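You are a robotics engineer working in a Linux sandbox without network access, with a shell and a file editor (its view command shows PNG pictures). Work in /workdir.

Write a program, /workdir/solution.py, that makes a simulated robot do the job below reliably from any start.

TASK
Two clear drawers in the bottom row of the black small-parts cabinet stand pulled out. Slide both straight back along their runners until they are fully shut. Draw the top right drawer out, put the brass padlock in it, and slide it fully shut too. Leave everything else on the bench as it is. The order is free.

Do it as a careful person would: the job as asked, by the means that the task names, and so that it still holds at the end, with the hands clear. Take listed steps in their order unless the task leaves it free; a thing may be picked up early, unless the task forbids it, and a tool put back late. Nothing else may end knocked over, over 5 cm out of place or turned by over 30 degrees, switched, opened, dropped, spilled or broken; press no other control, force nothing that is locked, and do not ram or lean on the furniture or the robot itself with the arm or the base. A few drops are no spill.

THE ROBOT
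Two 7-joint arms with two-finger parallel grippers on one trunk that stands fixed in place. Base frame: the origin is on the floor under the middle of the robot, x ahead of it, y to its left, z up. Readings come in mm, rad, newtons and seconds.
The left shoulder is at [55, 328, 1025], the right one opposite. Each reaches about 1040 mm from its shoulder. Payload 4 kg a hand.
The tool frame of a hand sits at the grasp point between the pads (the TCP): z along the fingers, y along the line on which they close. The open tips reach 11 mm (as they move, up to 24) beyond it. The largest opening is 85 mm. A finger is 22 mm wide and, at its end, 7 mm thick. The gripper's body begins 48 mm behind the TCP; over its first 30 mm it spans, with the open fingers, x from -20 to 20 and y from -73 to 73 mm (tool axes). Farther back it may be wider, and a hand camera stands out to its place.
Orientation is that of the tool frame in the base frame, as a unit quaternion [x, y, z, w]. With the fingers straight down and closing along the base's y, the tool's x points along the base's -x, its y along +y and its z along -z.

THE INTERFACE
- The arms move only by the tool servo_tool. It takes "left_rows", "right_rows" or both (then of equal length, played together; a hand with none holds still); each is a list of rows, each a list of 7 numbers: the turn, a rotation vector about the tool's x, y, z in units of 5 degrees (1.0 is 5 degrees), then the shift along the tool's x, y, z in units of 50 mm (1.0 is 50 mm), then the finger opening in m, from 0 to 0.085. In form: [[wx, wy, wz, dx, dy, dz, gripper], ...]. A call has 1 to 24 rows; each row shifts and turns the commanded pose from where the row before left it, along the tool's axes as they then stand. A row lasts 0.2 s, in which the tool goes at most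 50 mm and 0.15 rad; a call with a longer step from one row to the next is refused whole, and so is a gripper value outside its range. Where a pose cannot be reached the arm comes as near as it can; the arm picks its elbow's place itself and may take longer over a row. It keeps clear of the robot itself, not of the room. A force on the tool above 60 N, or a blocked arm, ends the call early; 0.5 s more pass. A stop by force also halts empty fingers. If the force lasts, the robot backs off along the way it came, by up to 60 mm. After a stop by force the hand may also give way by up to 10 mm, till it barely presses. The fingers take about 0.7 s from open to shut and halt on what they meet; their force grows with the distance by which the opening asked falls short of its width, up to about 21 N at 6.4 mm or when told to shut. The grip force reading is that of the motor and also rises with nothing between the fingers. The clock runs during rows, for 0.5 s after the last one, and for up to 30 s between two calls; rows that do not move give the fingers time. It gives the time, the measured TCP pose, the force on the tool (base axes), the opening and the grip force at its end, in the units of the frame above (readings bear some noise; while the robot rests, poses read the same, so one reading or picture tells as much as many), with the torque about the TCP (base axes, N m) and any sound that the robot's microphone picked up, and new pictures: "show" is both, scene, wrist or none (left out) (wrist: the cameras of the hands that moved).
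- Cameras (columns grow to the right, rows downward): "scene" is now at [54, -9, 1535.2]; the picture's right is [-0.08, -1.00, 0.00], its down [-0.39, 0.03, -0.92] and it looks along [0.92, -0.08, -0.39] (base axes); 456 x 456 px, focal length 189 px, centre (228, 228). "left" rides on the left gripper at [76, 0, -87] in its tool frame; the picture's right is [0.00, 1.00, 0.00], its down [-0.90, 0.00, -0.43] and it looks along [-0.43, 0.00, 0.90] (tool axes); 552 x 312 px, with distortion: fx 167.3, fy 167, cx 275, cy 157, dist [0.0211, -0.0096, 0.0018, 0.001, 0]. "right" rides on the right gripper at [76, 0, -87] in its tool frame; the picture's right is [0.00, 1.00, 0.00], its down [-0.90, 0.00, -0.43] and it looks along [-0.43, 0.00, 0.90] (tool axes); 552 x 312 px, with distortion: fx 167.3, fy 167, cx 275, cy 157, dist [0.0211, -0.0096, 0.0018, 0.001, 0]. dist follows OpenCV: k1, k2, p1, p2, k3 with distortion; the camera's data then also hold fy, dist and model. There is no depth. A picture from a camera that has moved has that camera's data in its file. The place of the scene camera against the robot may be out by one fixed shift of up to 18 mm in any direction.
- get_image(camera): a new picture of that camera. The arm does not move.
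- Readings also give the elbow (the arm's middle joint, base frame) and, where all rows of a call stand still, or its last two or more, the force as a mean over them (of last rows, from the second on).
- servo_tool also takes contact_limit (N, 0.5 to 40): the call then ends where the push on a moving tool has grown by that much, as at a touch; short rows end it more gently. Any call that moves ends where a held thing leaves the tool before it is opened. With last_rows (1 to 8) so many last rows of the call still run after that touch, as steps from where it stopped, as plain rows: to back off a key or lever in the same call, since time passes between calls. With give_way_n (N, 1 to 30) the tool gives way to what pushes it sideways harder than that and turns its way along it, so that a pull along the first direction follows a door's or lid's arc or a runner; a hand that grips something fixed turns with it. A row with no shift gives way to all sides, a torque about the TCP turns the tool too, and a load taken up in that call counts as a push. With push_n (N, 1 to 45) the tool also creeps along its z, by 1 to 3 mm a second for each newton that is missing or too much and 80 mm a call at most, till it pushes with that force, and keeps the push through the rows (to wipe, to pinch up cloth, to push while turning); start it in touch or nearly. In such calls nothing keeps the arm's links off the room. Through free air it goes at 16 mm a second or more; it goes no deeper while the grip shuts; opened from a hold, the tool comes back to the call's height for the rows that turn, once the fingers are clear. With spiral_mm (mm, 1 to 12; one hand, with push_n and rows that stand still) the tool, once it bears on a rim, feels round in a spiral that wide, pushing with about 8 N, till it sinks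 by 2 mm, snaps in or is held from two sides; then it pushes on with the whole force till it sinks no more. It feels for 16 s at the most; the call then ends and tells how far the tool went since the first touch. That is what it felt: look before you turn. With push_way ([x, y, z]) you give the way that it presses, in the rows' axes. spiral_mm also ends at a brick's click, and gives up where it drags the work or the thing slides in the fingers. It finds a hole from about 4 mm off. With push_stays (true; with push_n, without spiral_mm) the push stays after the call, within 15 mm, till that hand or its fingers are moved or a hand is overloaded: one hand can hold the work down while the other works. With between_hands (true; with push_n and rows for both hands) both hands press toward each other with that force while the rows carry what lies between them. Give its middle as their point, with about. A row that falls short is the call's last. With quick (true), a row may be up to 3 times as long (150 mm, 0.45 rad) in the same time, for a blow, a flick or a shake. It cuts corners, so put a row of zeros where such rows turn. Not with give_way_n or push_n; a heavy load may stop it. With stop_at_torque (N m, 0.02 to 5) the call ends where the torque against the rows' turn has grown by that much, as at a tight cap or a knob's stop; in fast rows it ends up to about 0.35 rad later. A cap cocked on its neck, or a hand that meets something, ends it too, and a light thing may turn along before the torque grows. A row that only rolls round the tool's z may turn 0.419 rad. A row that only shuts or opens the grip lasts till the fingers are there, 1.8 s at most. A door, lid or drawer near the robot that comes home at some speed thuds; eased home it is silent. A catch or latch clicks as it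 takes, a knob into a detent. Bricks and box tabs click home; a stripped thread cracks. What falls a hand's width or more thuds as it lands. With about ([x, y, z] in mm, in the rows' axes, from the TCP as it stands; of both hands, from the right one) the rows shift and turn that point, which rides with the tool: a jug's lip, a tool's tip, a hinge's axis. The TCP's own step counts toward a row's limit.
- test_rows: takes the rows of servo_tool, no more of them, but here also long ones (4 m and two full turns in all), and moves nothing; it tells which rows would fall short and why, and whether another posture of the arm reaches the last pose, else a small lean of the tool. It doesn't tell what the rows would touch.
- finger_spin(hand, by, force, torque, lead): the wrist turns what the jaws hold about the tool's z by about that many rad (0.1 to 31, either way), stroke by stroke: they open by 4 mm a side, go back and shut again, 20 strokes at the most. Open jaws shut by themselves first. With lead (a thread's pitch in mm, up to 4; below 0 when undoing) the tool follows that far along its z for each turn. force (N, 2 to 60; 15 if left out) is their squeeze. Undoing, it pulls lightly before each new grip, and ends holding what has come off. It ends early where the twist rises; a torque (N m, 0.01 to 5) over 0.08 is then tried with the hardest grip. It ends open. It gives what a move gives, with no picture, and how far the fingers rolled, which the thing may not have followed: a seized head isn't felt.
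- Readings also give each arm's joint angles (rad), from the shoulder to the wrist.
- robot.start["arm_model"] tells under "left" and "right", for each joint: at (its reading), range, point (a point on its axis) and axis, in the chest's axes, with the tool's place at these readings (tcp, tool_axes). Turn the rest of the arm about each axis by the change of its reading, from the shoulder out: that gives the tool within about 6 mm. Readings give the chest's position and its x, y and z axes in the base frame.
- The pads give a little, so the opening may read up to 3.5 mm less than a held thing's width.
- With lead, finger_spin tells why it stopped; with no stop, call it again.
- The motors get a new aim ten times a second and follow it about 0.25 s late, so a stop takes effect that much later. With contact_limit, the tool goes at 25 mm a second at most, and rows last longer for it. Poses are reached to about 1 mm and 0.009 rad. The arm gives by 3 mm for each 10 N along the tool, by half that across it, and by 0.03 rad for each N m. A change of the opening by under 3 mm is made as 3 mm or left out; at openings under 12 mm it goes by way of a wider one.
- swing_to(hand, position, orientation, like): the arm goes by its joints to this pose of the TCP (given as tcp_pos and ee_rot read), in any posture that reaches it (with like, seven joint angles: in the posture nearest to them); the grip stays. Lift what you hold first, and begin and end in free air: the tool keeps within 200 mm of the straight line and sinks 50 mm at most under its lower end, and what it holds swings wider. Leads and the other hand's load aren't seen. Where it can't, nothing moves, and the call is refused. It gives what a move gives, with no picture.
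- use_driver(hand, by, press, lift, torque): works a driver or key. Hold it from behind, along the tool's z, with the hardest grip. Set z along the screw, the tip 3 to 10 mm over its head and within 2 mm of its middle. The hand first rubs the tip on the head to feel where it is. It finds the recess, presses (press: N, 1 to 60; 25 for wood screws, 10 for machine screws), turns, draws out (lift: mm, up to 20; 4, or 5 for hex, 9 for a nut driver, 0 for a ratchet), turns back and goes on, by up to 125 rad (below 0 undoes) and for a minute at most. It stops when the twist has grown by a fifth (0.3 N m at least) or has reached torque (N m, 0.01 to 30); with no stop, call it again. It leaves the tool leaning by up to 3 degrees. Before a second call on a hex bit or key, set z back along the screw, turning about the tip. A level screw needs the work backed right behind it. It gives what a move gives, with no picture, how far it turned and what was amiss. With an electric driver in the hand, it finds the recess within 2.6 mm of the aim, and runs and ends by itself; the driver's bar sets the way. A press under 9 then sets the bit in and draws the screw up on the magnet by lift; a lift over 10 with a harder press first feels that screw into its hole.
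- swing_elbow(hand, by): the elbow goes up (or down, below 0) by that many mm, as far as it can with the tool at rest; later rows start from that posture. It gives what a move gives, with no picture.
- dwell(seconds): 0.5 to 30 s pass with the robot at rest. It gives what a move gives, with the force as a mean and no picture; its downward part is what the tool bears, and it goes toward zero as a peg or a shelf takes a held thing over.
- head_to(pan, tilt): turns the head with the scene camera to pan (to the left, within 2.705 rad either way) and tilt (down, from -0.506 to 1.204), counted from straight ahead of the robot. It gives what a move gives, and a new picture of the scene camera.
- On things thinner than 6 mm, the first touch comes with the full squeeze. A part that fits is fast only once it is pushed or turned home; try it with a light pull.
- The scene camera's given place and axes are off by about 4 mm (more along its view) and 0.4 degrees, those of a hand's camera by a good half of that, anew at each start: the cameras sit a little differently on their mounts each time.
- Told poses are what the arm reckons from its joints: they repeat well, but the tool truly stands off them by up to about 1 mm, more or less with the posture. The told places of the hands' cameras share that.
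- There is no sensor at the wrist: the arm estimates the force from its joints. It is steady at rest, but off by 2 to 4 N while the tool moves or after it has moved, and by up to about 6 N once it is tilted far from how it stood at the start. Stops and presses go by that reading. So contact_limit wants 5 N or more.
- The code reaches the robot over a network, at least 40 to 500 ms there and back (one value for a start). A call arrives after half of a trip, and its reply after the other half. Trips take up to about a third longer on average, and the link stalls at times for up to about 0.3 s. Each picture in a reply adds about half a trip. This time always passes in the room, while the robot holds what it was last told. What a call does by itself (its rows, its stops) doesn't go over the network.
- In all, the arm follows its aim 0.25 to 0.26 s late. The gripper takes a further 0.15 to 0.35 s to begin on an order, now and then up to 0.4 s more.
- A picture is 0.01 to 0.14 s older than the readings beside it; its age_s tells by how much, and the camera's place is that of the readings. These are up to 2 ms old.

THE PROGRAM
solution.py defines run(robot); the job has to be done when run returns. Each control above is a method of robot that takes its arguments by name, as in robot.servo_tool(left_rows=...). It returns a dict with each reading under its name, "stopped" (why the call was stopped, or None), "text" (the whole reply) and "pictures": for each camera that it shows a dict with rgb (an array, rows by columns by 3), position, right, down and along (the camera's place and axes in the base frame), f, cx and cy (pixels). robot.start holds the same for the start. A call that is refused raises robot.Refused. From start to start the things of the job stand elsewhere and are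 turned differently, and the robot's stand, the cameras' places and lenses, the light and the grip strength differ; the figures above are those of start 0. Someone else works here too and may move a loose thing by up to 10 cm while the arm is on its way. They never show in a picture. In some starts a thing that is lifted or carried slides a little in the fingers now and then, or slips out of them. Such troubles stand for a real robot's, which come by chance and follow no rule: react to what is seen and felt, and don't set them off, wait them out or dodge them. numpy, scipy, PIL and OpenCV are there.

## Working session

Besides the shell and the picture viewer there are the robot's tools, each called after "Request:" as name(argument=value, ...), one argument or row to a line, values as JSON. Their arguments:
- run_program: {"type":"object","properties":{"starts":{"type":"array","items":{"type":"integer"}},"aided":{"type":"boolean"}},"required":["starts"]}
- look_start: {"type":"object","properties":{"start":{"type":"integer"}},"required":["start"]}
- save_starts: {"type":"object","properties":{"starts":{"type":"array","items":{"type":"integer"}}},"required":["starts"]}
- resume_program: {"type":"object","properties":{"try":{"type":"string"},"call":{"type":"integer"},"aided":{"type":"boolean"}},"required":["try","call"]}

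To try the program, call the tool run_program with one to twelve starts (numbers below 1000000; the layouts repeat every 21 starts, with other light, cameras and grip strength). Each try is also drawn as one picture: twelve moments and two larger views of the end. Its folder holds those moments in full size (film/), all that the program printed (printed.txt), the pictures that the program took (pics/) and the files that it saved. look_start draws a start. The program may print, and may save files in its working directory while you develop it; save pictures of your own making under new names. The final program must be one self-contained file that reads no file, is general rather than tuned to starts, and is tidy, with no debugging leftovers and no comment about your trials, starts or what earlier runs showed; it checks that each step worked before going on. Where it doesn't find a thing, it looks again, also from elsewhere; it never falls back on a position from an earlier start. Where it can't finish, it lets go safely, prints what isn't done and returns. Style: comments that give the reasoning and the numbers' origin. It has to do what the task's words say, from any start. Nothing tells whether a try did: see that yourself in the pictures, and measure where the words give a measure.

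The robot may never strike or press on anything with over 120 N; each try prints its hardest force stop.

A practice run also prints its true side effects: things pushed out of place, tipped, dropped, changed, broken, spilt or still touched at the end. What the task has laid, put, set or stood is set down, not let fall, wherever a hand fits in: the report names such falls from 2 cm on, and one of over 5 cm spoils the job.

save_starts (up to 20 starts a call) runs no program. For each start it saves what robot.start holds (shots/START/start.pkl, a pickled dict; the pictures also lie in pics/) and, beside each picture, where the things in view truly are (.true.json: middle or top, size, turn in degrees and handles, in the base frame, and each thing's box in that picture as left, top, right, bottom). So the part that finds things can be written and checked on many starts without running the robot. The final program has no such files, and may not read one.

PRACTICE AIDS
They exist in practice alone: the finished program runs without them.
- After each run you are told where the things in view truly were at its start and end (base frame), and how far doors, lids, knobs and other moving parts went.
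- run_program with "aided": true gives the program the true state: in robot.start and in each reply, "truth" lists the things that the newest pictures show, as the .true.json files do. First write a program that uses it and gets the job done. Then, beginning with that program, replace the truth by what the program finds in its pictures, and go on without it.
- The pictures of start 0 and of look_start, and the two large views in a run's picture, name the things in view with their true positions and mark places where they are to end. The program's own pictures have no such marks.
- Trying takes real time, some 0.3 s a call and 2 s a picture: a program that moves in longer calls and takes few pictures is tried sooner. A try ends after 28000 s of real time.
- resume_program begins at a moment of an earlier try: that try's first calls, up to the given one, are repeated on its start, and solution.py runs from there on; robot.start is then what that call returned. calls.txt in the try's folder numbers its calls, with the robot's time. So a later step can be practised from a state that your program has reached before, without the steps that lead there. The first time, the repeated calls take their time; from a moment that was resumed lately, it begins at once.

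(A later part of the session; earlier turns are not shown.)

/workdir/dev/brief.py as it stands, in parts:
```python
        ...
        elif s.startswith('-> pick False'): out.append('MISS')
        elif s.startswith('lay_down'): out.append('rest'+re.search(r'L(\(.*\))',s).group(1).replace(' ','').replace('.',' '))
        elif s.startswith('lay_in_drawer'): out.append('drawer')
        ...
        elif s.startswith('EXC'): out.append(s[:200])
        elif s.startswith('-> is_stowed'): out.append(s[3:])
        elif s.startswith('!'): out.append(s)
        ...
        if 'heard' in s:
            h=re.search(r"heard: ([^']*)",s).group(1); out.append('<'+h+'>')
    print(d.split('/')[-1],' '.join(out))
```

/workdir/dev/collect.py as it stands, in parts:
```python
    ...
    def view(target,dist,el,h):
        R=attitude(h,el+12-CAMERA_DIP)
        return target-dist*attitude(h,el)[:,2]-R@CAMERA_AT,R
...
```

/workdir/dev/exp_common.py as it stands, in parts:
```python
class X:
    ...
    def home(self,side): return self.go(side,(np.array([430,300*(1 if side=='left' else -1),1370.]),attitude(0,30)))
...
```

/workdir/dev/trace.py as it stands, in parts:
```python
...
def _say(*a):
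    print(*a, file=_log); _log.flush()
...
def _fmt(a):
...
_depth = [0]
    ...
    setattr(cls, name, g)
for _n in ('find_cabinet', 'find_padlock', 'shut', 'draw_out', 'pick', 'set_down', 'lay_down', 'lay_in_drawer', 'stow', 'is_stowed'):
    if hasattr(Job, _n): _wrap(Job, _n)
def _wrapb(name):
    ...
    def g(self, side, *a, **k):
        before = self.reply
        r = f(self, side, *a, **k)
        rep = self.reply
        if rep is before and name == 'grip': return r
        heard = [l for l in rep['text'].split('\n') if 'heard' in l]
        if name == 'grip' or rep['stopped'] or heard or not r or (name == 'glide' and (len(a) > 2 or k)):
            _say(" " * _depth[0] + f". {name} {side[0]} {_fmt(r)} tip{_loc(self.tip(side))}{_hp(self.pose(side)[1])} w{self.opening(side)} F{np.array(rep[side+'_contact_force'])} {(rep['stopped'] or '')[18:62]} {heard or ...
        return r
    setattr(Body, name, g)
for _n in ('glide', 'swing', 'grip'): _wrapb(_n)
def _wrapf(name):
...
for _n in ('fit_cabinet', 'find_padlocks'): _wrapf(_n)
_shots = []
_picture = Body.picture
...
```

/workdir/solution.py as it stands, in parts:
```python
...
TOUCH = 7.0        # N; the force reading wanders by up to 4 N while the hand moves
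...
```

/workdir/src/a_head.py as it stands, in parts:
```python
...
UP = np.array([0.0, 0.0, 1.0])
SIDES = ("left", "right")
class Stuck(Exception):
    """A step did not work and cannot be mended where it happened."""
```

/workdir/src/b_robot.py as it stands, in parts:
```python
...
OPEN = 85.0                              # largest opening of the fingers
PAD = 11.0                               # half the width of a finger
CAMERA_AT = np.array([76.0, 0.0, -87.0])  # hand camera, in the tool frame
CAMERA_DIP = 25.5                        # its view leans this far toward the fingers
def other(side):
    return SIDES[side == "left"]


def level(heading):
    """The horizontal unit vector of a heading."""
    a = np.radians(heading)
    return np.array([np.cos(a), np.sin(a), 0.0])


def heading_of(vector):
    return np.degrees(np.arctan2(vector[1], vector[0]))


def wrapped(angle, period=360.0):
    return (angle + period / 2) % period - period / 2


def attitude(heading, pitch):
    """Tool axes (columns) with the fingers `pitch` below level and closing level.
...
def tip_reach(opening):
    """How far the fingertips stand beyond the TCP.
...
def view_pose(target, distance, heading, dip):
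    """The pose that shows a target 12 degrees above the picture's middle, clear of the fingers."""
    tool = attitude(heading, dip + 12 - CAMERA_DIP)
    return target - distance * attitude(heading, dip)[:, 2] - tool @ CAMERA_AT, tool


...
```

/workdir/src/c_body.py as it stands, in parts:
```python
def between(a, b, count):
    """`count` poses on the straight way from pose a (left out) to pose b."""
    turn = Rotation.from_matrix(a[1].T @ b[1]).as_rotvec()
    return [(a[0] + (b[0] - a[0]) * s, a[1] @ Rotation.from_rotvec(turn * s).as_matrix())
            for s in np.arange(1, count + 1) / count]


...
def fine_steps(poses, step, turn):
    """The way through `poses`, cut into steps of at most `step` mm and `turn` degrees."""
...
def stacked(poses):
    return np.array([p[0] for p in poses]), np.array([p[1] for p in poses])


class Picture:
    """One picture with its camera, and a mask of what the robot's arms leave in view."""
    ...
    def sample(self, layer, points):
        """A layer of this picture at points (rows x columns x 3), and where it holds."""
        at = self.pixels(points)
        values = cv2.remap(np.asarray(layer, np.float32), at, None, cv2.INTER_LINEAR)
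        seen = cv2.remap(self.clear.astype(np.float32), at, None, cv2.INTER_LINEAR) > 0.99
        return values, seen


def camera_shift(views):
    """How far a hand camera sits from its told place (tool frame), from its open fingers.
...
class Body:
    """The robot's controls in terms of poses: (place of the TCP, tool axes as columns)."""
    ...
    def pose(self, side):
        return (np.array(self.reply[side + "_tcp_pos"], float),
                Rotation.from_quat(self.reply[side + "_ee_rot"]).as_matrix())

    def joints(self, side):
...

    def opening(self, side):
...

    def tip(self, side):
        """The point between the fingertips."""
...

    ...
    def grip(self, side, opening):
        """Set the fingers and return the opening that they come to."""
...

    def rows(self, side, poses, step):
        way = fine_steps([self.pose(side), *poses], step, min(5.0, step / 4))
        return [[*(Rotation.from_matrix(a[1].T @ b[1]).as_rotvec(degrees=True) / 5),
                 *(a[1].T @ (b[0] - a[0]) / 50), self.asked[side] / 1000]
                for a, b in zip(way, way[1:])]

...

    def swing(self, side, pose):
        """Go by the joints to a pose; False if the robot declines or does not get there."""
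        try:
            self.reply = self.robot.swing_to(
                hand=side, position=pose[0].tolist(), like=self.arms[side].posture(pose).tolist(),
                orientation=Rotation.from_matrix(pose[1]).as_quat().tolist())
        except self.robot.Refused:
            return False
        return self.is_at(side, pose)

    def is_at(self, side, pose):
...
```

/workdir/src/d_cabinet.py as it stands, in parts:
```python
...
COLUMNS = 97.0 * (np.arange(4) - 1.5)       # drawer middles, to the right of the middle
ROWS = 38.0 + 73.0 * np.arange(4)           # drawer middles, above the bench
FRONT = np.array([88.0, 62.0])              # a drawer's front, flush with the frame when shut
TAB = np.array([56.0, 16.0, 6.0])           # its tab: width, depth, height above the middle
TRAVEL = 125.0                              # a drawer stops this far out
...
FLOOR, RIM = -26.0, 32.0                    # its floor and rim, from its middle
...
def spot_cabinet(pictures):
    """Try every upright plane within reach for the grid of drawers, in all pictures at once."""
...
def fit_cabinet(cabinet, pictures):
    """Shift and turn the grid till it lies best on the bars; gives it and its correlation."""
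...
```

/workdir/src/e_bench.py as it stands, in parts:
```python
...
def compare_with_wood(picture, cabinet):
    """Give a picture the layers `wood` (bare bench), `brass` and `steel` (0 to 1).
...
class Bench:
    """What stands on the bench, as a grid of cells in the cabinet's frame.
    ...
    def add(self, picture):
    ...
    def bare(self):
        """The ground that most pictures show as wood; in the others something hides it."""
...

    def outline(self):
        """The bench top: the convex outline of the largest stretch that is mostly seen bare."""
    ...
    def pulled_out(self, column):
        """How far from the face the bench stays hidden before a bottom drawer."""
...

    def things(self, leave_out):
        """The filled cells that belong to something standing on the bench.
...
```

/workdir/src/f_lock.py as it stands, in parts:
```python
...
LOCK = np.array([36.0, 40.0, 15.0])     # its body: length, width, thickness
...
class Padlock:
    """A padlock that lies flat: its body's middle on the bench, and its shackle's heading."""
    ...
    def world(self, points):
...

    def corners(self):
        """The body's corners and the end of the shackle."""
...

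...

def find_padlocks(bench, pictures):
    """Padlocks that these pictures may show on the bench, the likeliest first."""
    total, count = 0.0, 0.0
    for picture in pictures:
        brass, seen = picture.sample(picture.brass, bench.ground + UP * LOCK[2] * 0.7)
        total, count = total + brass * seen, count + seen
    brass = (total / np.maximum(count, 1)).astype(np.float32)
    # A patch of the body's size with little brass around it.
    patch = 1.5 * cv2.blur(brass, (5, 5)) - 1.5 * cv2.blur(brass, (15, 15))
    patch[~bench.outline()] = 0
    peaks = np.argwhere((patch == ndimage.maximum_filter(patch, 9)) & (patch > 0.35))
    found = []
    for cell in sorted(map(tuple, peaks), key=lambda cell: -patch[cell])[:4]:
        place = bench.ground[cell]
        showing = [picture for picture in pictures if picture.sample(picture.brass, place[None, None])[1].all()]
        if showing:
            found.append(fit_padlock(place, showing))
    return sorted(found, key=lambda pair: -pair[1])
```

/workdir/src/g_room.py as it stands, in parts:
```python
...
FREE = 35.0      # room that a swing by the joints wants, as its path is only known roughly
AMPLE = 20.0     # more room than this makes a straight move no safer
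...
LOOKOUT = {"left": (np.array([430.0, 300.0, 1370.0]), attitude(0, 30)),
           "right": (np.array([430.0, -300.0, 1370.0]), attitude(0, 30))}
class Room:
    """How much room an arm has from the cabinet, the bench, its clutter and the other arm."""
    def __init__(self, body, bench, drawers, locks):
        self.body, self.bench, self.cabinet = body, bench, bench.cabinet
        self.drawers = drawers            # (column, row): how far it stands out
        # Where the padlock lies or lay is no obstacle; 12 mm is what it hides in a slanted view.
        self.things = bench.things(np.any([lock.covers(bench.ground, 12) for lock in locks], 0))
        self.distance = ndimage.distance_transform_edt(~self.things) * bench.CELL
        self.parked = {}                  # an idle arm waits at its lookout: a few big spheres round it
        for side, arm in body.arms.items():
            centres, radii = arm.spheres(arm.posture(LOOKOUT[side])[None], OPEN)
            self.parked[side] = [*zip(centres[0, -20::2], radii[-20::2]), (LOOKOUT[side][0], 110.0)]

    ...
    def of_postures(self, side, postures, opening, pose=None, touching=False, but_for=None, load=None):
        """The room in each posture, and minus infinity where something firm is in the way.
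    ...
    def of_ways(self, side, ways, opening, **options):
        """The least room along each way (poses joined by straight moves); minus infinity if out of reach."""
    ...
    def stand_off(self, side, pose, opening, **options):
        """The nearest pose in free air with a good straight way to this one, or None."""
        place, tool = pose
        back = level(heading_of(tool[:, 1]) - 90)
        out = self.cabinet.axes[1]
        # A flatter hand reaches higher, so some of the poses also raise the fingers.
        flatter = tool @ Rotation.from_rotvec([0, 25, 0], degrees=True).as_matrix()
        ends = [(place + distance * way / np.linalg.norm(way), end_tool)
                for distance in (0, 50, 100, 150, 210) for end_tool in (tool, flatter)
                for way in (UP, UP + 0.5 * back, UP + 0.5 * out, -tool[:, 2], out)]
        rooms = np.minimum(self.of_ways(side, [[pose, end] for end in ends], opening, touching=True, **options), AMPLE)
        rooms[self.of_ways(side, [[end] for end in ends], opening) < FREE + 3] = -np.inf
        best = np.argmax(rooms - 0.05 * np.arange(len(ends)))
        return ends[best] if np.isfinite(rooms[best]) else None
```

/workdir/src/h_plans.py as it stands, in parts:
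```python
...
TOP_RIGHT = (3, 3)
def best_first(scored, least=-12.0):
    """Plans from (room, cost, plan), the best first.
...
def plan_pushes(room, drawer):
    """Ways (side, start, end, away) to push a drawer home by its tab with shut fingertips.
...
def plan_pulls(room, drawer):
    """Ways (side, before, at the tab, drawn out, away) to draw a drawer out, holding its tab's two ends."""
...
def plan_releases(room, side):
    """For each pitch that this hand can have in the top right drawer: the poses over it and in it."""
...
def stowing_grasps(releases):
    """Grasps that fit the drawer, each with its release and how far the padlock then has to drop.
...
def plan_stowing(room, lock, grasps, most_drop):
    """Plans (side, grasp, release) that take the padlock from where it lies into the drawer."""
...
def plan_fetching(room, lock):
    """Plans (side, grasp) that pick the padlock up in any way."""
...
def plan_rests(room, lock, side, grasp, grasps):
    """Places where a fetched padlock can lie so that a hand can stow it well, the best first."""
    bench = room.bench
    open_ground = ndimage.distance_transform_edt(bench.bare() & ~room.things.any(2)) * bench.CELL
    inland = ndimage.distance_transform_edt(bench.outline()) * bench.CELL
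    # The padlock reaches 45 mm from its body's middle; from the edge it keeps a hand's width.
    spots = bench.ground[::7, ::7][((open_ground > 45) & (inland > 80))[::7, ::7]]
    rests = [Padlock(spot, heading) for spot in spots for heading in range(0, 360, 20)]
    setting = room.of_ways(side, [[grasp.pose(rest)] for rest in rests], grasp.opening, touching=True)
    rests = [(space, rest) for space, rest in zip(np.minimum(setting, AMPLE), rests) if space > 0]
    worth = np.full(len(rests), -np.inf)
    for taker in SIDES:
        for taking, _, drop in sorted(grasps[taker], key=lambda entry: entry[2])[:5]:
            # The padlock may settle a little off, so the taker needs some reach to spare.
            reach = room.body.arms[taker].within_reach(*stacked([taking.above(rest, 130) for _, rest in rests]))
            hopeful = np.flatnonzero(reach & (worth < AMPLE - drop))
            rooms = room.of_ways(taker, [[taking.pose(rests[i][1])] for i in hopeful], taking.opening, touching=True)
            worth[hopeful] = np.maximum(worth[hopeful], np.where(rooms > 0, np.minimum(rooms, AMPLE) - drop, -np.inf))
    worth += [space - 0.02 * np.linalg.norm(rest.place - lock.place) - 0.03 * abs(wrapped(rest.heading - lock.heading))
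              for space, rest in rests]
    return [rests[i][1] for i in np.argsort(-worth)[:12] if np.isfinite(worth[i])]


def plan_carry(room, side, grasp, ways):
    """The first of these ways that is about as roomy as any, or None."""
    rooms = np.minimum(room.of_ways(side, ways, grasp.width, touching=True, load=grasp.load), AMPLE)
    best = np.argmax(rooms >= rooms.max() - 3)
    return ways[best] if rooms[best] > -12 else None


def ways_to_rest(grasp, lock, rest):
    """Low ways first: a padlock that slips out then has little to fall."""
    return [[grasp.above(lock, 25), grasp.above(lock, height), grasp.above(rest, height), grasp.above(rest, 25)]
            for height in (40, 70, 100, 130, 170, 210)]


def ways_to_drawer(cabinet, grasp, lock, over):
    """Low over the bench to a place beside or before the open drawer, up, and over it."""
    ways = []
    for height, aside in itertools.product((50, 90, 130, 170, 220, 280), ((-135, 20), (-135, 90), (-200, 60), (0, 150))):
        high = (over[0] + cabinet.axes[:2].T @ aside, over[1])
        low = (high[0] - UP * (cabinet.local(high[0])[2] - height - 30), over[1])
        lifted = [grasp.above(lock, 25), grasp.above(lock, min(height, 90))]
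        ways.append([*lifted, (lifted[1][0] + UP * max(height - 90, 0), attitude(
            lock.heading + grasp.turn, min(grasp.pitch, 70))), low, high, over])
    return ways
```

View /workdir/view/m.png

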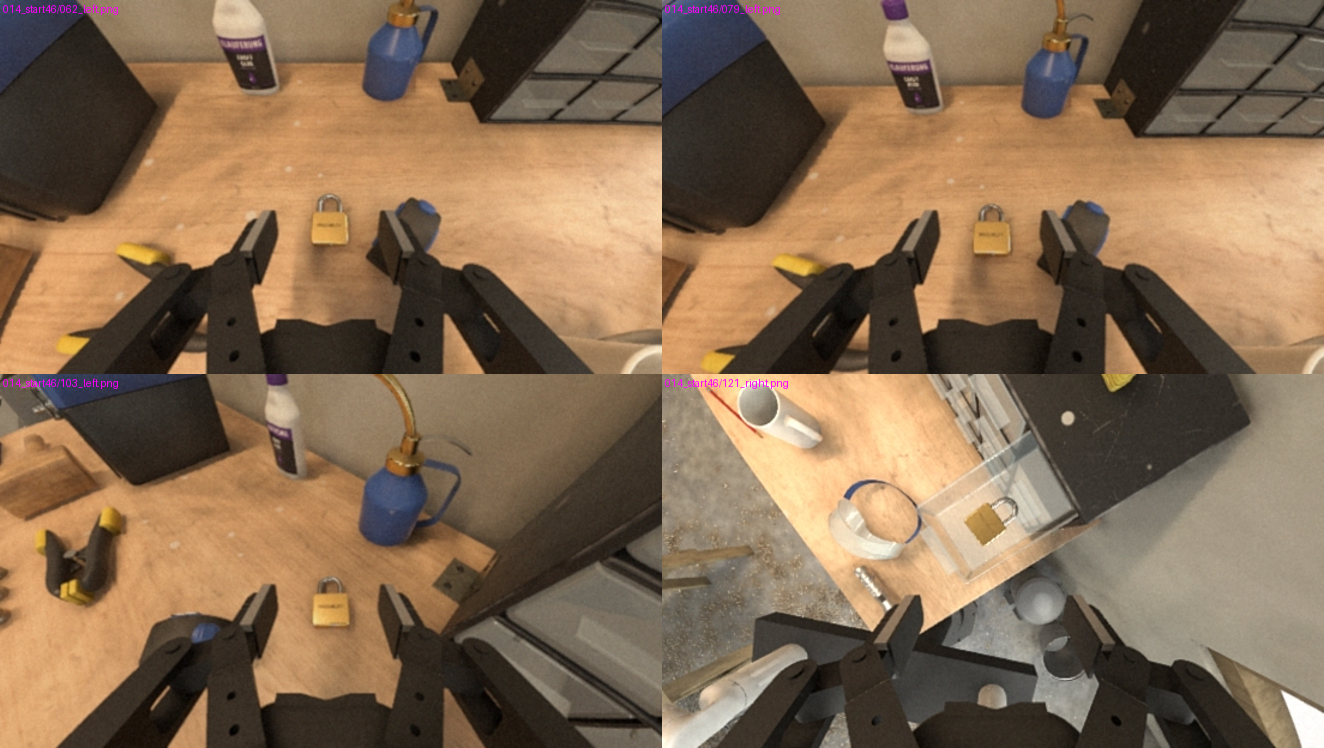

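```bash
cd /workdir && python - <<'EOF'
def sub(f,a,b):
    s=open(f).read(); assert s.count(a)==1,(f,a,s.count(a)); open(f,'w').write(s.replace(a,b))
def cut(f,a,b,new):
    s=open(f).read(); i=s.index(a); k=s.index(b,i) if b else len(s); open(f,'w').write(s[:i]+new+s[k:])
cut('src/c_body.py','    def rows(self','    def swing(','''    def play(self, side, poses, step, **options):
        """Go straight through poses, `step` mm a row; False if a call is stopped."""
        way = fine_steps([self.pose(side), *poses], step, min(5.0, step / 4))
        rows = [[*(Rotation.from_matrix(a[1].T @ b[1]).as_rotvec(degrees=True) / 5),
                 *(a[1].T @ (b[0] - a[0]) / 50), self.asked[side] / 1000] for a, b in zip(way, way[1:])]
        for first in range(0, len(rows), 24):
            self.reply = self.robot.servo_tool(**{side + "_rows": rows[first:first + 24]}, **options)
            if self.reply["stopped"]:
                return False
        return True

    def glide(self, side, poses, step=25.0):
        """Go through free air; False if the hand does not get there."""
        # Rows count from the arm's aim, which lies deeper than a hand that starts in touch.
        return self.play(side, poses, step) and (
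            self.is_at(side, poses[-1]) or self.play(side, poses[-1:], step) and self.is_at(side, poses[-1]))

    def shift(self, side, by):
        place, tool = self.pose(side)
        return self.glide(side, [(place + by, tool)], 15)

    def feel(self, side, pose, step, force=TOUCH):
        """Go toward a pose till something holds the hand; False if nothing does.

        The force is only estimated and may stop the hand in free air, so a touch
        counts once a second try gets no farther. Short rows make that one gentle.
        """
        for attempt in range(6):
            before = self.pose(side)[0]
            if self.play(side, [pose], min(step, 3) if attempt else step, contact_limit=force):
                return False
            if self.has_lost_load() or attempt and np.linalg.norm(self.pose(side)[0] - before) < 2.5:
                break
        return True

    def has_lost_load(self):
        return "left the tool" in (self.reply["stopped"] or "")

''')
sub('src/b_robot.py','CAMERA_AT =','TOUCH = 7.0                              # N; the force reading wanders by 4 N in motion\nCAMERA_AT =')
# room: routes, hazards
sub('src/g_room.py','''        self.parked = {} ''','''        self.open_ground = ndimage.distance_transform_edt(bench.outline() & ~self.things.any(2)) * bench.CELL
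        self.parked = {} ''')
cut('src/g_room.py','        # A flatter hand reaches higher',None,'''        # A flatter hand reaches higher, so some of the poses also raise the fingers.
        flatter = tool @ Rotation.from_rotvec([0, 25, 0], degrees=True).as_matrix()
        ends = [(place + distance * way / np.linalg.norm(way), end_tool)
                for end_tool in (tool, flatter) for distance in (0, 50, 100, 150, 210)
                for way in (UP, UP + 0.5 * back, UP + 0.5 * out, -tool[:, 2], out)]
        rooms = np.minimum(self.of_ways(side, [[pose, end] for end in ends], opening, touching=True, **options), AMPLE)
        rooms[self.of_ways(side, [[end] for end in ends], opening) < FREE + 3] = -np.inf
        best = np.argmax(rooms - 0.05 * np.arange(len(ends)))
        return ends[best] if np.isfinite(rooms[best]) else None

    def route(self, side, pose):
        """The poses by which to swing to this one, and the room on that route.

        If the direct swing is tight, it may go over its two ends or by the lookout.
        """
        body, arm = self.body, self.body.arms[side]
        ends = []
        for place, tool in (body.pose(side), pose):
            raised = (place + UP * 120, attitude(heading_of(tool[:, 1]) + 90, 35))
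            ends.append([[], [raised]] if self.of_ways(side, [[raised]], OPEN)[0] > FREE else [[]])
        best = ([], -np.inf)
        for via, first, last in itertools.product(([], [LOOKOUT[side]]), *ends):
            route = [*first, *via, *last, pose]
            postures = [body.joints(side), *map(arm.posture, route)]
            path = np.vstack([np.linspace(a, b, 25) for a, b in zip(postures, postures[1:])])
            best = max(best, (route, self.of_postures(side, path, body.opening(side)).min()), key=lambda r: r[1])
            if best[1] > FREE:
                break
        return best

    def hazard(self, way):
        """How bad a slip on this way would be: it is long, high, over things or near the edge."""
        local = self.cabinet.local(stacked(fine_steps(way, 15.0, 180.0))[0])
        cells = np.clip(np.round((local - self.bench.LOW) / self.bench.CELL), 0, np.array(self.bench.SHAPE) - 1)
        scatter = 30 + 0.2 * local[:, 2]      # the padlock's half length, and its bounce
        return np.sum(np.clip(1 - self.open_ground[tuple(cells.T[:2].astype(int))] / scatter, 0, 1) + local[:, 2] / 1000)
''')
cut('src/h_plans.py','def plan_carry',None,'''def plan_carry(room, side, grasp, ways):
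    """The best of these ways to carry the padlock, in a list that is empty if none will do."""
    rooms = room.of_ways(side, ways, grasp.width, touching=True, load=grasp.load)
    return best_first(zip(rooms, map(room.hazard, ways), ways))[:1]


def detours(a, b):
    """Poses halfway from a to b: on the straight line, and to either side of it."""
    place, tool = between(a, b, 2)[0]
    return [(place + aside * level(heading_of(b[0] - a[0]) + 90), tool) for aside in (0, -70, 70, -140, 140)]


def ways_to_rest(grasp, lock, rest):
    ways = []
    for height in (30, 60, 100, 140, 200):
        start, end = grasp.above(lock, height), grasp.above(rest, height)
        ways += [[grasp.above(lock, 25), start, via, end, grasp.above(rest, 25)] for via in detours(start, end)]
    return ways


def ways_to_drawer(cabinet, grasp, lock, over):
    """Across the bench to a place beside or before the open drawer, up, and over it."""
    ways = []
    for height, aside in itertools.product((45, 90, 140, 200, 270), ((-135, 20), (-200, 70), (0, 150))):
        high = (over[0] + cabinet.axes[:2].T @ aside, over[1])
        low = (high[0] - UP * (cabinet.local(high[0])[2] - height - 30), over[1])
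        lifted = [grasp.above(lock, 25), grasp.above(lock, min(height, 90))]
        if height > 90:      # a steep hand does not reach that high
            lifted.append((lifted[1][0] + UP * (height - 90), attitude(lock.heading + grasp.turn, min(grasp.pitch, 60))))
        ways += [[*lifted, via, low, high, over] for via in detours(lifted[-1], low)]
    return ways
''')
sub('src/h_plans.py','''    open_ground = ndimage.distance_transform_edt(bench.bare() & ~room.things.any(2)) * bench.CELL
''','''    bare = ndimage.distance_transform_edt(bench.bare() & ~room.things.any(2)) * bench.CELL
''')
sub('src/h_plans.py','''    spots = bench.ground[::7, ::7][((open_ground > 45) & (inland > 80))[::7, ::7]]
    rests = [Padlock(spot, heading) for spot in spots for heading in range(0, 360, 20)]
    setting = room.of_ways(side, [[grasp.pose(rest)] for rest in rests], grasp.opening, touching=True)
    rests = [(space, rest) for space, rest in zip(np.minimum(setting, AMPLE), rests) if space > 0]
''','''    cells = [tuple(7 * cell) for cell in np.argwhere(((bare > 45) & (inland > 80))[::7, ::7])]
    rests = [(0.12 * max(140 - inland[cell], 0), Padlock(bench.ground[cell], heading))
             for cell in cells for heading in range(0, 360, 20)]
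    setting = room.of_ways(side, [[grasp.pose(rest)] for _, rest in rests], grasp.opening, touching=True)
    rests = [(min(space, AMPLE) - cost, rest) for space, (cost, rest) in zip(setting, rests) if space > 0]
''')
# finder works on any level grid
cut('src/f_lock.py','def find_padlocks',None,'''def find_padlocks(ground, allowed, pictures):
    """Padlocks that these pictures may show on a level 5 mm grid, the likeliest first."""
    total, count = np.zeros(allowed.shape), 0.0
    for picture in pictures:
        brass, seen = picture.sample(picture.brass, ground + UP * LOCK[2] * 0.7)
        total, count = total + brass * seen, count + seen
    brass = total / np.maximum(count, 1)
    # A patch of the body's size with little brass around it.
    patch = 1.5 * (cv2.blur(brass, (5, 5)) - cv2.blur(brass, (15, 15))) * allowed
    peaks = np.argwhere((patch == ndimage.maximum_filter(patch, 9)) & (patch > 0.35))
    found = []
    for cell in sorted(map(tuple, peaks), key=lambda cell: -patch[cell])[:5]:
        place = ground[cell]
        showing = [picture for picture in pictures if picture.sample(picture.brass, place[None, None])[1].all()]
        if showing and all(np.linalg.norm(lock.place - place) > LOCK[0] / 2 for lock, _ in found):
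            found.append(fit_padlock(place, showing))
    return sorted(found, key=lambda pair: -pair[1])
''')
EOF
cat > src/i_job.py <<'EOF'


# -------------------------------------------------------------------- the job

SURE = 0.45        # likeness from which brass is the padlock; other things stay under 0.4


class Job:
    """What is known of the bench, and the steps of the job."""

    def __init__(self, robot):
        self.body = Body(robot)
        self.drawers = {}        # (column, row): how far it stands out
        self.locks = []          # where the padlock has been seen, the latest last
        self.bench = self.room = None
        self.parked = set()      # the hands that wait at their lookouts

    # ---- moving an empty hand

    def swing(self, side, pose):
        """Go by the joints from free air to a pose in free air."""
        body = self.body
        for wanted in (FREE - 5, FREE - 10, 10):
            route, room = self.room.route(side, pose)
            if room > wanted and all(body.swing(side, via) for via in route):
                return True
            # A wrist that straight moves have wound up unwinds in a wide arc: gain height for it.
            here = body.pose(side)
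            ends = [between(here, LOOKOUT[side], 2)[0], (here[0] + UP * 100, here[1])]
            rooms = self.room.of_ways(side, [[here, end] for end in ends], body.opening(side))
            for end in best_first(zip(rooms, (0, 1), ends), 5)[:1]:
                body.glide(side, [end])
        return False

    def park(self, side):
        if side not in self.parked and not self.swing(side, LOOKOUT[side]):
            raise Stuck(f"the {side} arm finds no way back")
        self.parked.add(side)

    def travel(self, side, pose):
        """Swing one hand out to work, once the other has made way."""
        self.park(other(side))
        self.parked.discard(side)
        return self.swing(side, pose)

    def approach(self, side, pose, opening, **options):
        """Swing to free air near a pose, then go straight in."""
        stand_off = self.room.stand_off(side, pose, opening, **options)
        if stand_off is None or not self.travel(side, stand_off):
            return False
        self.body.grip(side, opening)
        if self.body.glide(side, [pose]):
            return True
        self.body.glide(side, [stand_off])
        return False

    def withdraw(self, side, **options):
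        """Go straight out into free air."""
        place, tool = self.body.pose(side)
        stand_off = self.room.stand_off(side, (place, tool), self.body.opening(side), **options)
        self.body.glide(side, [stand_off or (place + 70 * UP - 70 * tool[:, 2], tool)])

    # ---- looking

    def remap(self, *pictures):
        for picture in pictures:
            self.bench.add(picture)
        self.room = Room(self.body, self.bench, self.drawers, self.locks)

    def look(self, target, views):
        """A picture of a target from the first view (distance, heading, dip) that a hand gets to.

        Headings count from the line between that hand's shoulder and the target. The
        picture comes in a list, which is empty if no view can be had.
        """
        for side in sorted(SIDES, key=lambda side: np.linalg.norm(target - self.body.arms[side].shoulder)):
            line = heading_of(target - self.body.arms[side].shoulder)
            poses = [view_pose(target, distance, line + heading, dip) for distance, heading, dip in views]
            for index in np.flatnonzero(self.room.of_ways(side, [[pose] for pose in poses], OPEN) > FREE)[:3]:
                if self.travel(side, poses[index]):
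                    self.body.grip(side, OPEN)
                    picture = self.body.picture(side)
                    self.remap(picture)
                    return [picture]
        return []

    def look_down(self, target, distance, headings=(0,)):
        """The steepest view that the arm allows: things hide least of the bench in it."""
        return self.look(target, [(distance + more, heading, dip) for more in (0, 60, 150) for heading in headings
                                  for dip in range(85, 44, -5)])

    def look_at_face(self):
        """A near view of the drawers, as square to them as the arm allows."""
        cabinet = self.bench.cabinet
        middle = cabinet.world(0, 0, 170)
        shoulder = min((arm.shoulder for arm in self.body.arms.values()), key=lambda at: np.linalg.norm(at - middle))
        square = wrapped(cabinet.heading - heading_of(middle - shoulder))
        return self.look(middle, [(distance, part * square, dip) for distance, dip in
                                  ((300, 25), (280, 35), (250, 35), (250, 45), (380, 35)) for part in (0.7, 0.5, 0.3)])

    def map_bench(self, cabinet, hand_pictures, scene):
        # The head's camera is told up to 18 mm off, so its picture is laid on the cabinet.
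        fitted, likeness = fit_cabinet(cabinet, [scene])
        scene.place += cabinet.origin - fitted.origin
        self.bench = Bench(cabinet)
        self.remap(*hand_pictures, *([scene] if likeness > 0.3 else []))

    def find_cabinet(self):
        """Spot the cabinet from the lookouts, turning to the sides if need be, and measure it from near."""
        body = self.body
        for side in SIDES:
            views = [(Picture(body.robot.start["pictures"][side], ((), ())), body.pose(side))]
            if not body.swing(side, LOOKOUT[side]):
                raise Stuck(f"the {side} arm cannot rise")
            body.camera_shift[side] = camera_shift([*views, (body.picture(side), body.pose(side))])
        self.parked = set(SIDES)
        for turn in (0, 45, -45):
            if turn:
                body.reply = body.robot.head_to(pan=np.radians(turn), tilt=0.5)
                self.parked = set()
                for side in SIDES:
                    body.swing(side, (LOOKOUT[side][0], attitude(turn, 30)))
            *pictures, scene = (body.picture(camera) for camera in (*SIDES, "scene"))
            cabinet, likeness = fit_cabinet(spot_cabinet([*pictures, scene]), [*pictures, scene])
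            if likeness > 0.3:
                self.map_bench(cabinet, pictures, scene)
                near = self.look_at_face()
                cabinet, likeness = fit_cabinet(cabinet, near)
                if likeness > 0.6:       # a near view of the face gives about 0.85
                    self.map_bench(cabinet, pictures + near, scene)
                    return
                for side in SIDES:
                    self.park(side)
        raise Stuck("the cabinet is not to be seen")

    def survey(self):
        """Map the bench from above, some 500 mm a picture, and see which drawers stand out."""
        pictures = [picture for right in (-50, -300, -550)
                    for picture in self.look_down(self.bench.cabinet.world(right, 220, 0), 400)]
        for column in range(len(COLUMNS)):
            out = self.bench.pulled_out(column)
            if out > 35:                 # a shut drawer's tab and shadow hide 15 to 20 mm
                self.drawers[column, 0] = out
        return pictures

    def padlock_near(self, place):
        """Look at a place from near, and note the padlock if it lies in view."""
        pictures = self.look_down(place, 280)
        for lock, likeness in find_padlocks(self.bench.ground, self.bench.outline(), pictures)[:1]:
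            if likeness > SURE:
                self.locks.append(lock)
                self.remap()
                return True
        return False

    def padlock_in(self, pictures):
        found = find_padlocks(self.bench.ground, self.bench.outline(), pictures)
        return any(self.padlock_near(lock.place) for lock, likeness in found[:3] if likeness > 0.25)

    def search_bench(self):
        """Look all over the bench for the padlock, and then again from other sides."""
        for right, out, headings in [(right, 220, (0,)) for right in (-50, -300, -550)] + [
                (right, out, headings) for headings in ((35, 20), (-35, -20))
                for right, out in ((-700, 60), (-400, 60), (-400, 300), (-50, 150), (200, 250))]:
            if self.padlock_in(self.look_down(self.bench.cabinet.world(right, out, 0), 380, headings)):
                return
        raise Stuck("the padlock is not to be seen")

    def padlock_in_drawer(self):
        """Whether a look into the open top right drawer shows the padlock on its floor."""
        cabinet, (column, row) = self.bench.cabinet, TOP_RIGHT
        right, out = np.meshgrid(np.arange(-80, 81, 5), np.arange(-40, TRAVEL + 41, 5))
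        floor = cabinet.world(COLUMNS[column] + right, out, ROWS[row] + FLOOR)
        inside = (np.abs(right) < FRONT[0] / 2) & (out > -20) & (out < TRAVEL)
        for headings in ((0,), (30, -30)):
            pictures = self.look_down(floor.mean((0, 1)), 250, headings)
            if any(likeness > SURE for _, likeness in find_padlocks(floor, inside, pictures)):
                return True
        return False

    # ---- drawers

    def tip_out(self, side):
        return self.bench.cabinet.local(self.body.tip(side))[1]

    def shut(self, drawer):
        """Push a drawer in till it stops, and again more firmly to be sure that it is home."""
        body, outward = self.body, self.bench.cabinet.axes[1]
        for attempt in range(3):
            for side, start, end, away in plan_pushes(self.room, drawer)[attempt:][:4]:
                if self.approach(side, start, 0, but_for=drawer):
                    break
            else:
                raise Stuck("no hand can get at it")
            beyond = (end[0] - 18 * outward, end[1])
            body.play(side, [end, beyond], 10, contact_limit=TOUCH)
            met = body.feel(side, beyond, 3, 12)
            left_out = max(self.tip_out(side) - TAB[1], 0.0)
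            self.drawers[drawer] = left_out
            body.glide(side, [(away[0] + left_out * outward, away[1])])
            self.withdraw(side, but_for=drawer)
            # The face is known to 3 mm, and the tab meets a slanted fingertip up to 4 mm off its middle.
            if met and left_out < 7:
                del self.drawers[drawer]
                return
        raise Stuck("it does not go home")

    def draw_out(self, drawer):
        """Hold the tab by its ends and pull till the drawer meets its stop."""
        body, outward = self.body, self.bench.cabinet.axes[1]
        for attempt in range(3):
            for side, before, at_tab, drawn, _ in plan_pulls(self.room, drawer)[attempt:]:
                if self.approach(side, before, OPEN, but_for=drawer):
                    break
            else:
                raise Stuck("no hand can get at the top right drawer")
            body.feel(side, at_tab, 10)
            body.grip(side, 0)
            held = self.holds(side, TAB[0])
            if held:
                start = self.tip_out(side) - self.drawers.get(drawer, 0.0)
                body.feel(side, drawn, 10)
                self.drawers[drawer] = min(self.tip_out(side) - start, TRAVEL)
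                held = self.holds(side, TAB[0])
            body.grip(side, OPEN)
            body.shift(side, 40 * outward)
            self.withdraw(side, but_for=drawer)
            if held and self.drawers[drawer] > TRAVEL - 8:
                return
        raise Stuck("the top right drawer does not come out")

    # ---- the padlock

    def holds(self, side, width):
        # The pads give by up to 3.5 mm.
        return not self.body.has_lost_load() and abs(self.body.opening(side) + 1 - width) < 4.5

    def pick(self, side, grasp):
        """Take the padlock from just above it. If that fails, the hand ends there again, open."""
        body, seen = self.body, self.locks[-1]
        # Someone may have moved it since it was seen, so look once more.
        picture = body.picture(side)
        compare_with_wood(picture, self.bench.cabinet)
        lock, likeness = fit_padlock(seen.place, [picture])
        if likeness < SURE or np.linalg.norm(lock.corners() - seen.corners(), axis=1).max() > 12:
            return False
        self.locks[-1] = lock
        place, tool = grasp.pose(lock)
        # The bench's height is known to 5 mm only, so the open fingers feel for it. They
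        # then rise by as much as their tips come forward in closing, and 2 mm more.
        rise = 2 + (tip_reach(grasp.width) - tip_reach(grasp.opening)) * -tool[2, 2]
        body.glide(side, [grasp.above(lock, 30)], 15)
        body.play(side, [grasp.above(lock, 12), (place + 5 * UP, tool)], 4, contact_limit=TOUCH)
        met = body.feel(side, (place - (rise + 14) * UP, tool), 3)
        if met and body.pose(side)[0][2] + rise - place[2] < 7:      # any higher, a finger stands on something
            body.shift(side, rise * UP)
            body.grip(side, 0)
            if self.holds(side, grasp.width):
                return True
        body.grip(side, grasp.opening)
        body.glide(side, [grasp.above(lock, 20), grasp.above(lock, 90)], 15)
        return False

    def is_loaded(self, side):
        return not self.body.has_lost_load() and self.body.opening(side) > LOCK[2] - 5

    def carry(self, side, grasp, way):
        """Take the padlock along a way. If the arm cannot follow it, the padlock is put back."""
        body = self.body
        start = body.pose(side)
        if body.glide(side, way[:1], 10) and body.glide(side, way[1:], 20) and self.is_loaded(side):
            return True
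        if self.is_loaded(side):
            steps = fine_steps(way, 20.0, 5.0)
            reached = np.argmin(np.linalg.norm(stacked(steps)[0] - body.pose(side)[0], axis=1))
            body.glide(side, steps[reached::-1], 20)
            self.set_down(side, grasp, start)
        return False

    def set_down(self, side, grasp, pose):
        """Lower the padlock from 25 mm over a pose till it touches, let go and rise."""
        body, above = self.body, self.body.pose(side)
        body.play(side, [(pose[0] + 8 * UP, pose[1])], 4, contact_limit=TOUCH)
        if self.is_loaded(side):
            body.feel(side, (pose[0] - 18 * UP, pose[1]), 3)
        body.grip(side, grasp.opening)
        body.glide(side, [above], 10)

    def lay_aside(self, side, grasp, way, rest):
        """Lay the padlock where a better hold can be had."""
        carried = self.carry(side, grasp, way)
        if carried:
            self.set_down(side, grasp, grasp.pose(rest))
        return carried

    def lay_in_drawer(self, side, grasp, way, release):
        """Lower the padlock into the drawer till it or the hand touches, and let go."""
        body, (over, low, lower) = self.body, release
        carried = self.carry(side, grasp, way)
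        if carried:
            body.play(side, [(low[0] + 25 * UP, low[1])], 10, contact_limit=TOUCH)
            if self.is_loaded(side):
                body.feel(side, (lower[0] - 8 * UP, lower[1]), 3)
            body.grip(side, LOCK[1] + 10)      # no wider: the fingers have 84 mm between the walls
            body.glide(side, [over], 10)
        return carried

    def plan_handling(self):
        """Ways to go on with the padlock, the best first: hand, grasp, what to do then, and with what."""
        room, lock = self.room, self.locks[-1]
        grasps = {side: stowing_grasps(plan_releases(room, side)) for side in SIDES}

        def straight_in(most_drop, least_room):
            for side, grasp, release in best_first(plan_stowing(room, lock, grasps, most_drop), least_room)[:6]:
                for way in plan_carry(room, side, grasp, ways_to_drawer(room.cabinet, grasp, lock, release[0])):
                    yield side, grasp, self.lay_in_drawer, (way, release)

        def by_a_rest():
            for side, grasp in best_first(plan_fetching(room, lock))[:5]:
                for rest in plan_rests(room, lock, side, grasp, grasps):
                    ways = plan_carry(room, side, grasp, ways_to_rest(grasp, lock, rest))
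                    if ways:
                        yield side, grasp, self.lay_aside, (ways[0], rest)
                        break

        return itertools.chain(straight_in(18, 5), by_a_rest(), straight_in(35, -12))

    def stow(self):
        """Handle the padlock, and look where it is after each go, till it lies in the open drawer."""
        cabinet, failures = self.bench.cabinet, 0
        for _ in range(10):
            before = self.locks[-1]
            for side, grasp, lay, details in itertools.islice(self.plan_handling(), failures, None):
                if self.approach(side, grasp.above(before, 90), grasp.opening):
                    break
            else:
                raise Stuck("no hand can get at the padlock")
            if self.pick(side, grasp):
                lay(side, grasp, *details)
            right, out, up = cabinet.local(self.body.tip(side))
            self.withdraw(side)
            if up > ROWS[3] and abs(right - COLUMNS[3]) < 100 and self.padlock_in_drawer():
                return
            if not self.padlock_near(cabinet.world(right, out, 0)):
                self.search_bench()
            # Where it still lies as it did, the next best plan gets its turn.
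            failures = failures + 1 if np.linalg.norm(self.locks[-1].place - before.place) < 6 else 0
        raise Stuck("the padlock does not stay in the fingers")


def run(robot):
    job = Job(robot)
    undone = []

    def attempt(what, *steps):
        try:
            for step in steps:
                step()
        except (Stuck, robot.Refused) as trouble:
            undone.append(f"{what}: {trouble}")

    job.find_cabinet()
    pictures = job.survey()
    for drawer in sorted(job.drawers, reverse=True):
        attempt(f"shutting drawer {drawer[0] + 1} of the bottom row", lambda: job.shut(drawer))
    attempt("putting the padlock in the top right drawer",
            lambda: job.padlock_in(pictures) or job.search_bench(), lambda: job.draw_out(TOP_RIGHT), job.stow)
    if TOP_RIGHT in job.drawers:
        attempt("shutting the top right drawer", lambda: job.shut(TOP_RIGHT))
    for side in SIDES:
        attempt("clearing the hands", lambda: job.park(side))
    for line in undone:
        print("Not done -", line)
EOF
python - <<'EOF'
s=open('/workdir/dev/trace.py').read()
s=s.replace("('find_cabinet', 'find_padlock', 'shut', 'draw_out', 'pick', 'set_down', 'lay_down', 'lay_in_drawer', 'stow', 'is_stowed')","('find_cabinet', 'search_bench', 'shut', 'draw_out', 'pick', 'set_down', 'lay_aside', 'lay_in_drawer', 'stow', 'padlock_in_drawer')")
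s=s.replace("if name == 'grip' or rep['stopped'] or heard or not r or (name == 'glide' and (len(a) > 2 or k)):","if name == 'grip' or (name == 'play' and (rep['stopped'] or heard or k)) or (name in ('glide', 'swing') and not r and not (name == 'glide' and rep['stopped'])):")
s=s.replace("""("" if r or name == 'grip' or rep['stopped'] else " WANTED " + _fmt(a[0])))""","""("" if r or name in ('grip', 'play') else " WANTED " + _fmt(a[0]) + (rep['text'][:300] if rep is not before else 'REFUSED')))""")
s=s.replace("for _n in ('glide', 'swing', 'grip')","for _n in ('play', 'glide', 'swing', 'grip')")
s=s.replace("_shots = []","""_fitp = fit_padlock
def fit_padlock(place, pictures):
    r = _fitp(place, pictures)
    if _tb.extract_stack(limit=2)[0].name == 'pick': _say(" " * _depth[0] + "* glance", _fmt(r))
    return r
_route = Room.route
def _r(self, side, pose):
    r = _route(self, side, pose)
    if r[1] < FREE: _say(" " * _depth[0] + f"! route {side[0]} {len(r[0])} room {r[1]:.0f} from {_fmt(self.body.pose(side))} to {_fmt(pose)}")
    return r
Room.route = _r
_carry = Job.carry
def _c(self, side, grasp, way):
    _say(" " * _depth[0] + f"!rooms({self.room.of_ways(side, [grasp.way(self.locks[-1])], grasp.opening, touching=True)[0]:.0f},{self.room.of_ways(side, [way], grasp.width, touching=True, load=grasp.load)[0]:.0f},hz{self.room.hazard(way):.0f})")
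    return _carry(self, side, grasp, way)
Job.carry = _c
_shots = []""")
open('/workdir/dev/trace.py','w').write(s)
s=open('/workdir/dev/brief.py').read()
s=s.replace("lay_down","lay_aside").replace("elif s.startswith('-> is_stowed'): out.append(s[3:])","elif s.startswith('-> padlock_in_drawer'): out.append('IN' if 'True' in s else 'NOT-IN')\n        elif s.startswith('search_bench'): out.append('SEARCH')\n        elif s.startswith('* glance'): out.append('gl'+s[-5:-1])")
s=s.replace("re.search(r'L(\\(.*\\))',s).group(1).replace(' ','').replace('.',' ')","re.sub(r'[ .]+',' ',re.search(r'L(\\(.*\\))',s).group(1))")
s=s.replace("out.append('<'+h+'>')","out.append('<'+h.replace('click','c')+'>')")
open('/workdir/dev/brief.py','w').write(s)
EOF
./mk.sh
```

```text
1440 solution.py
```

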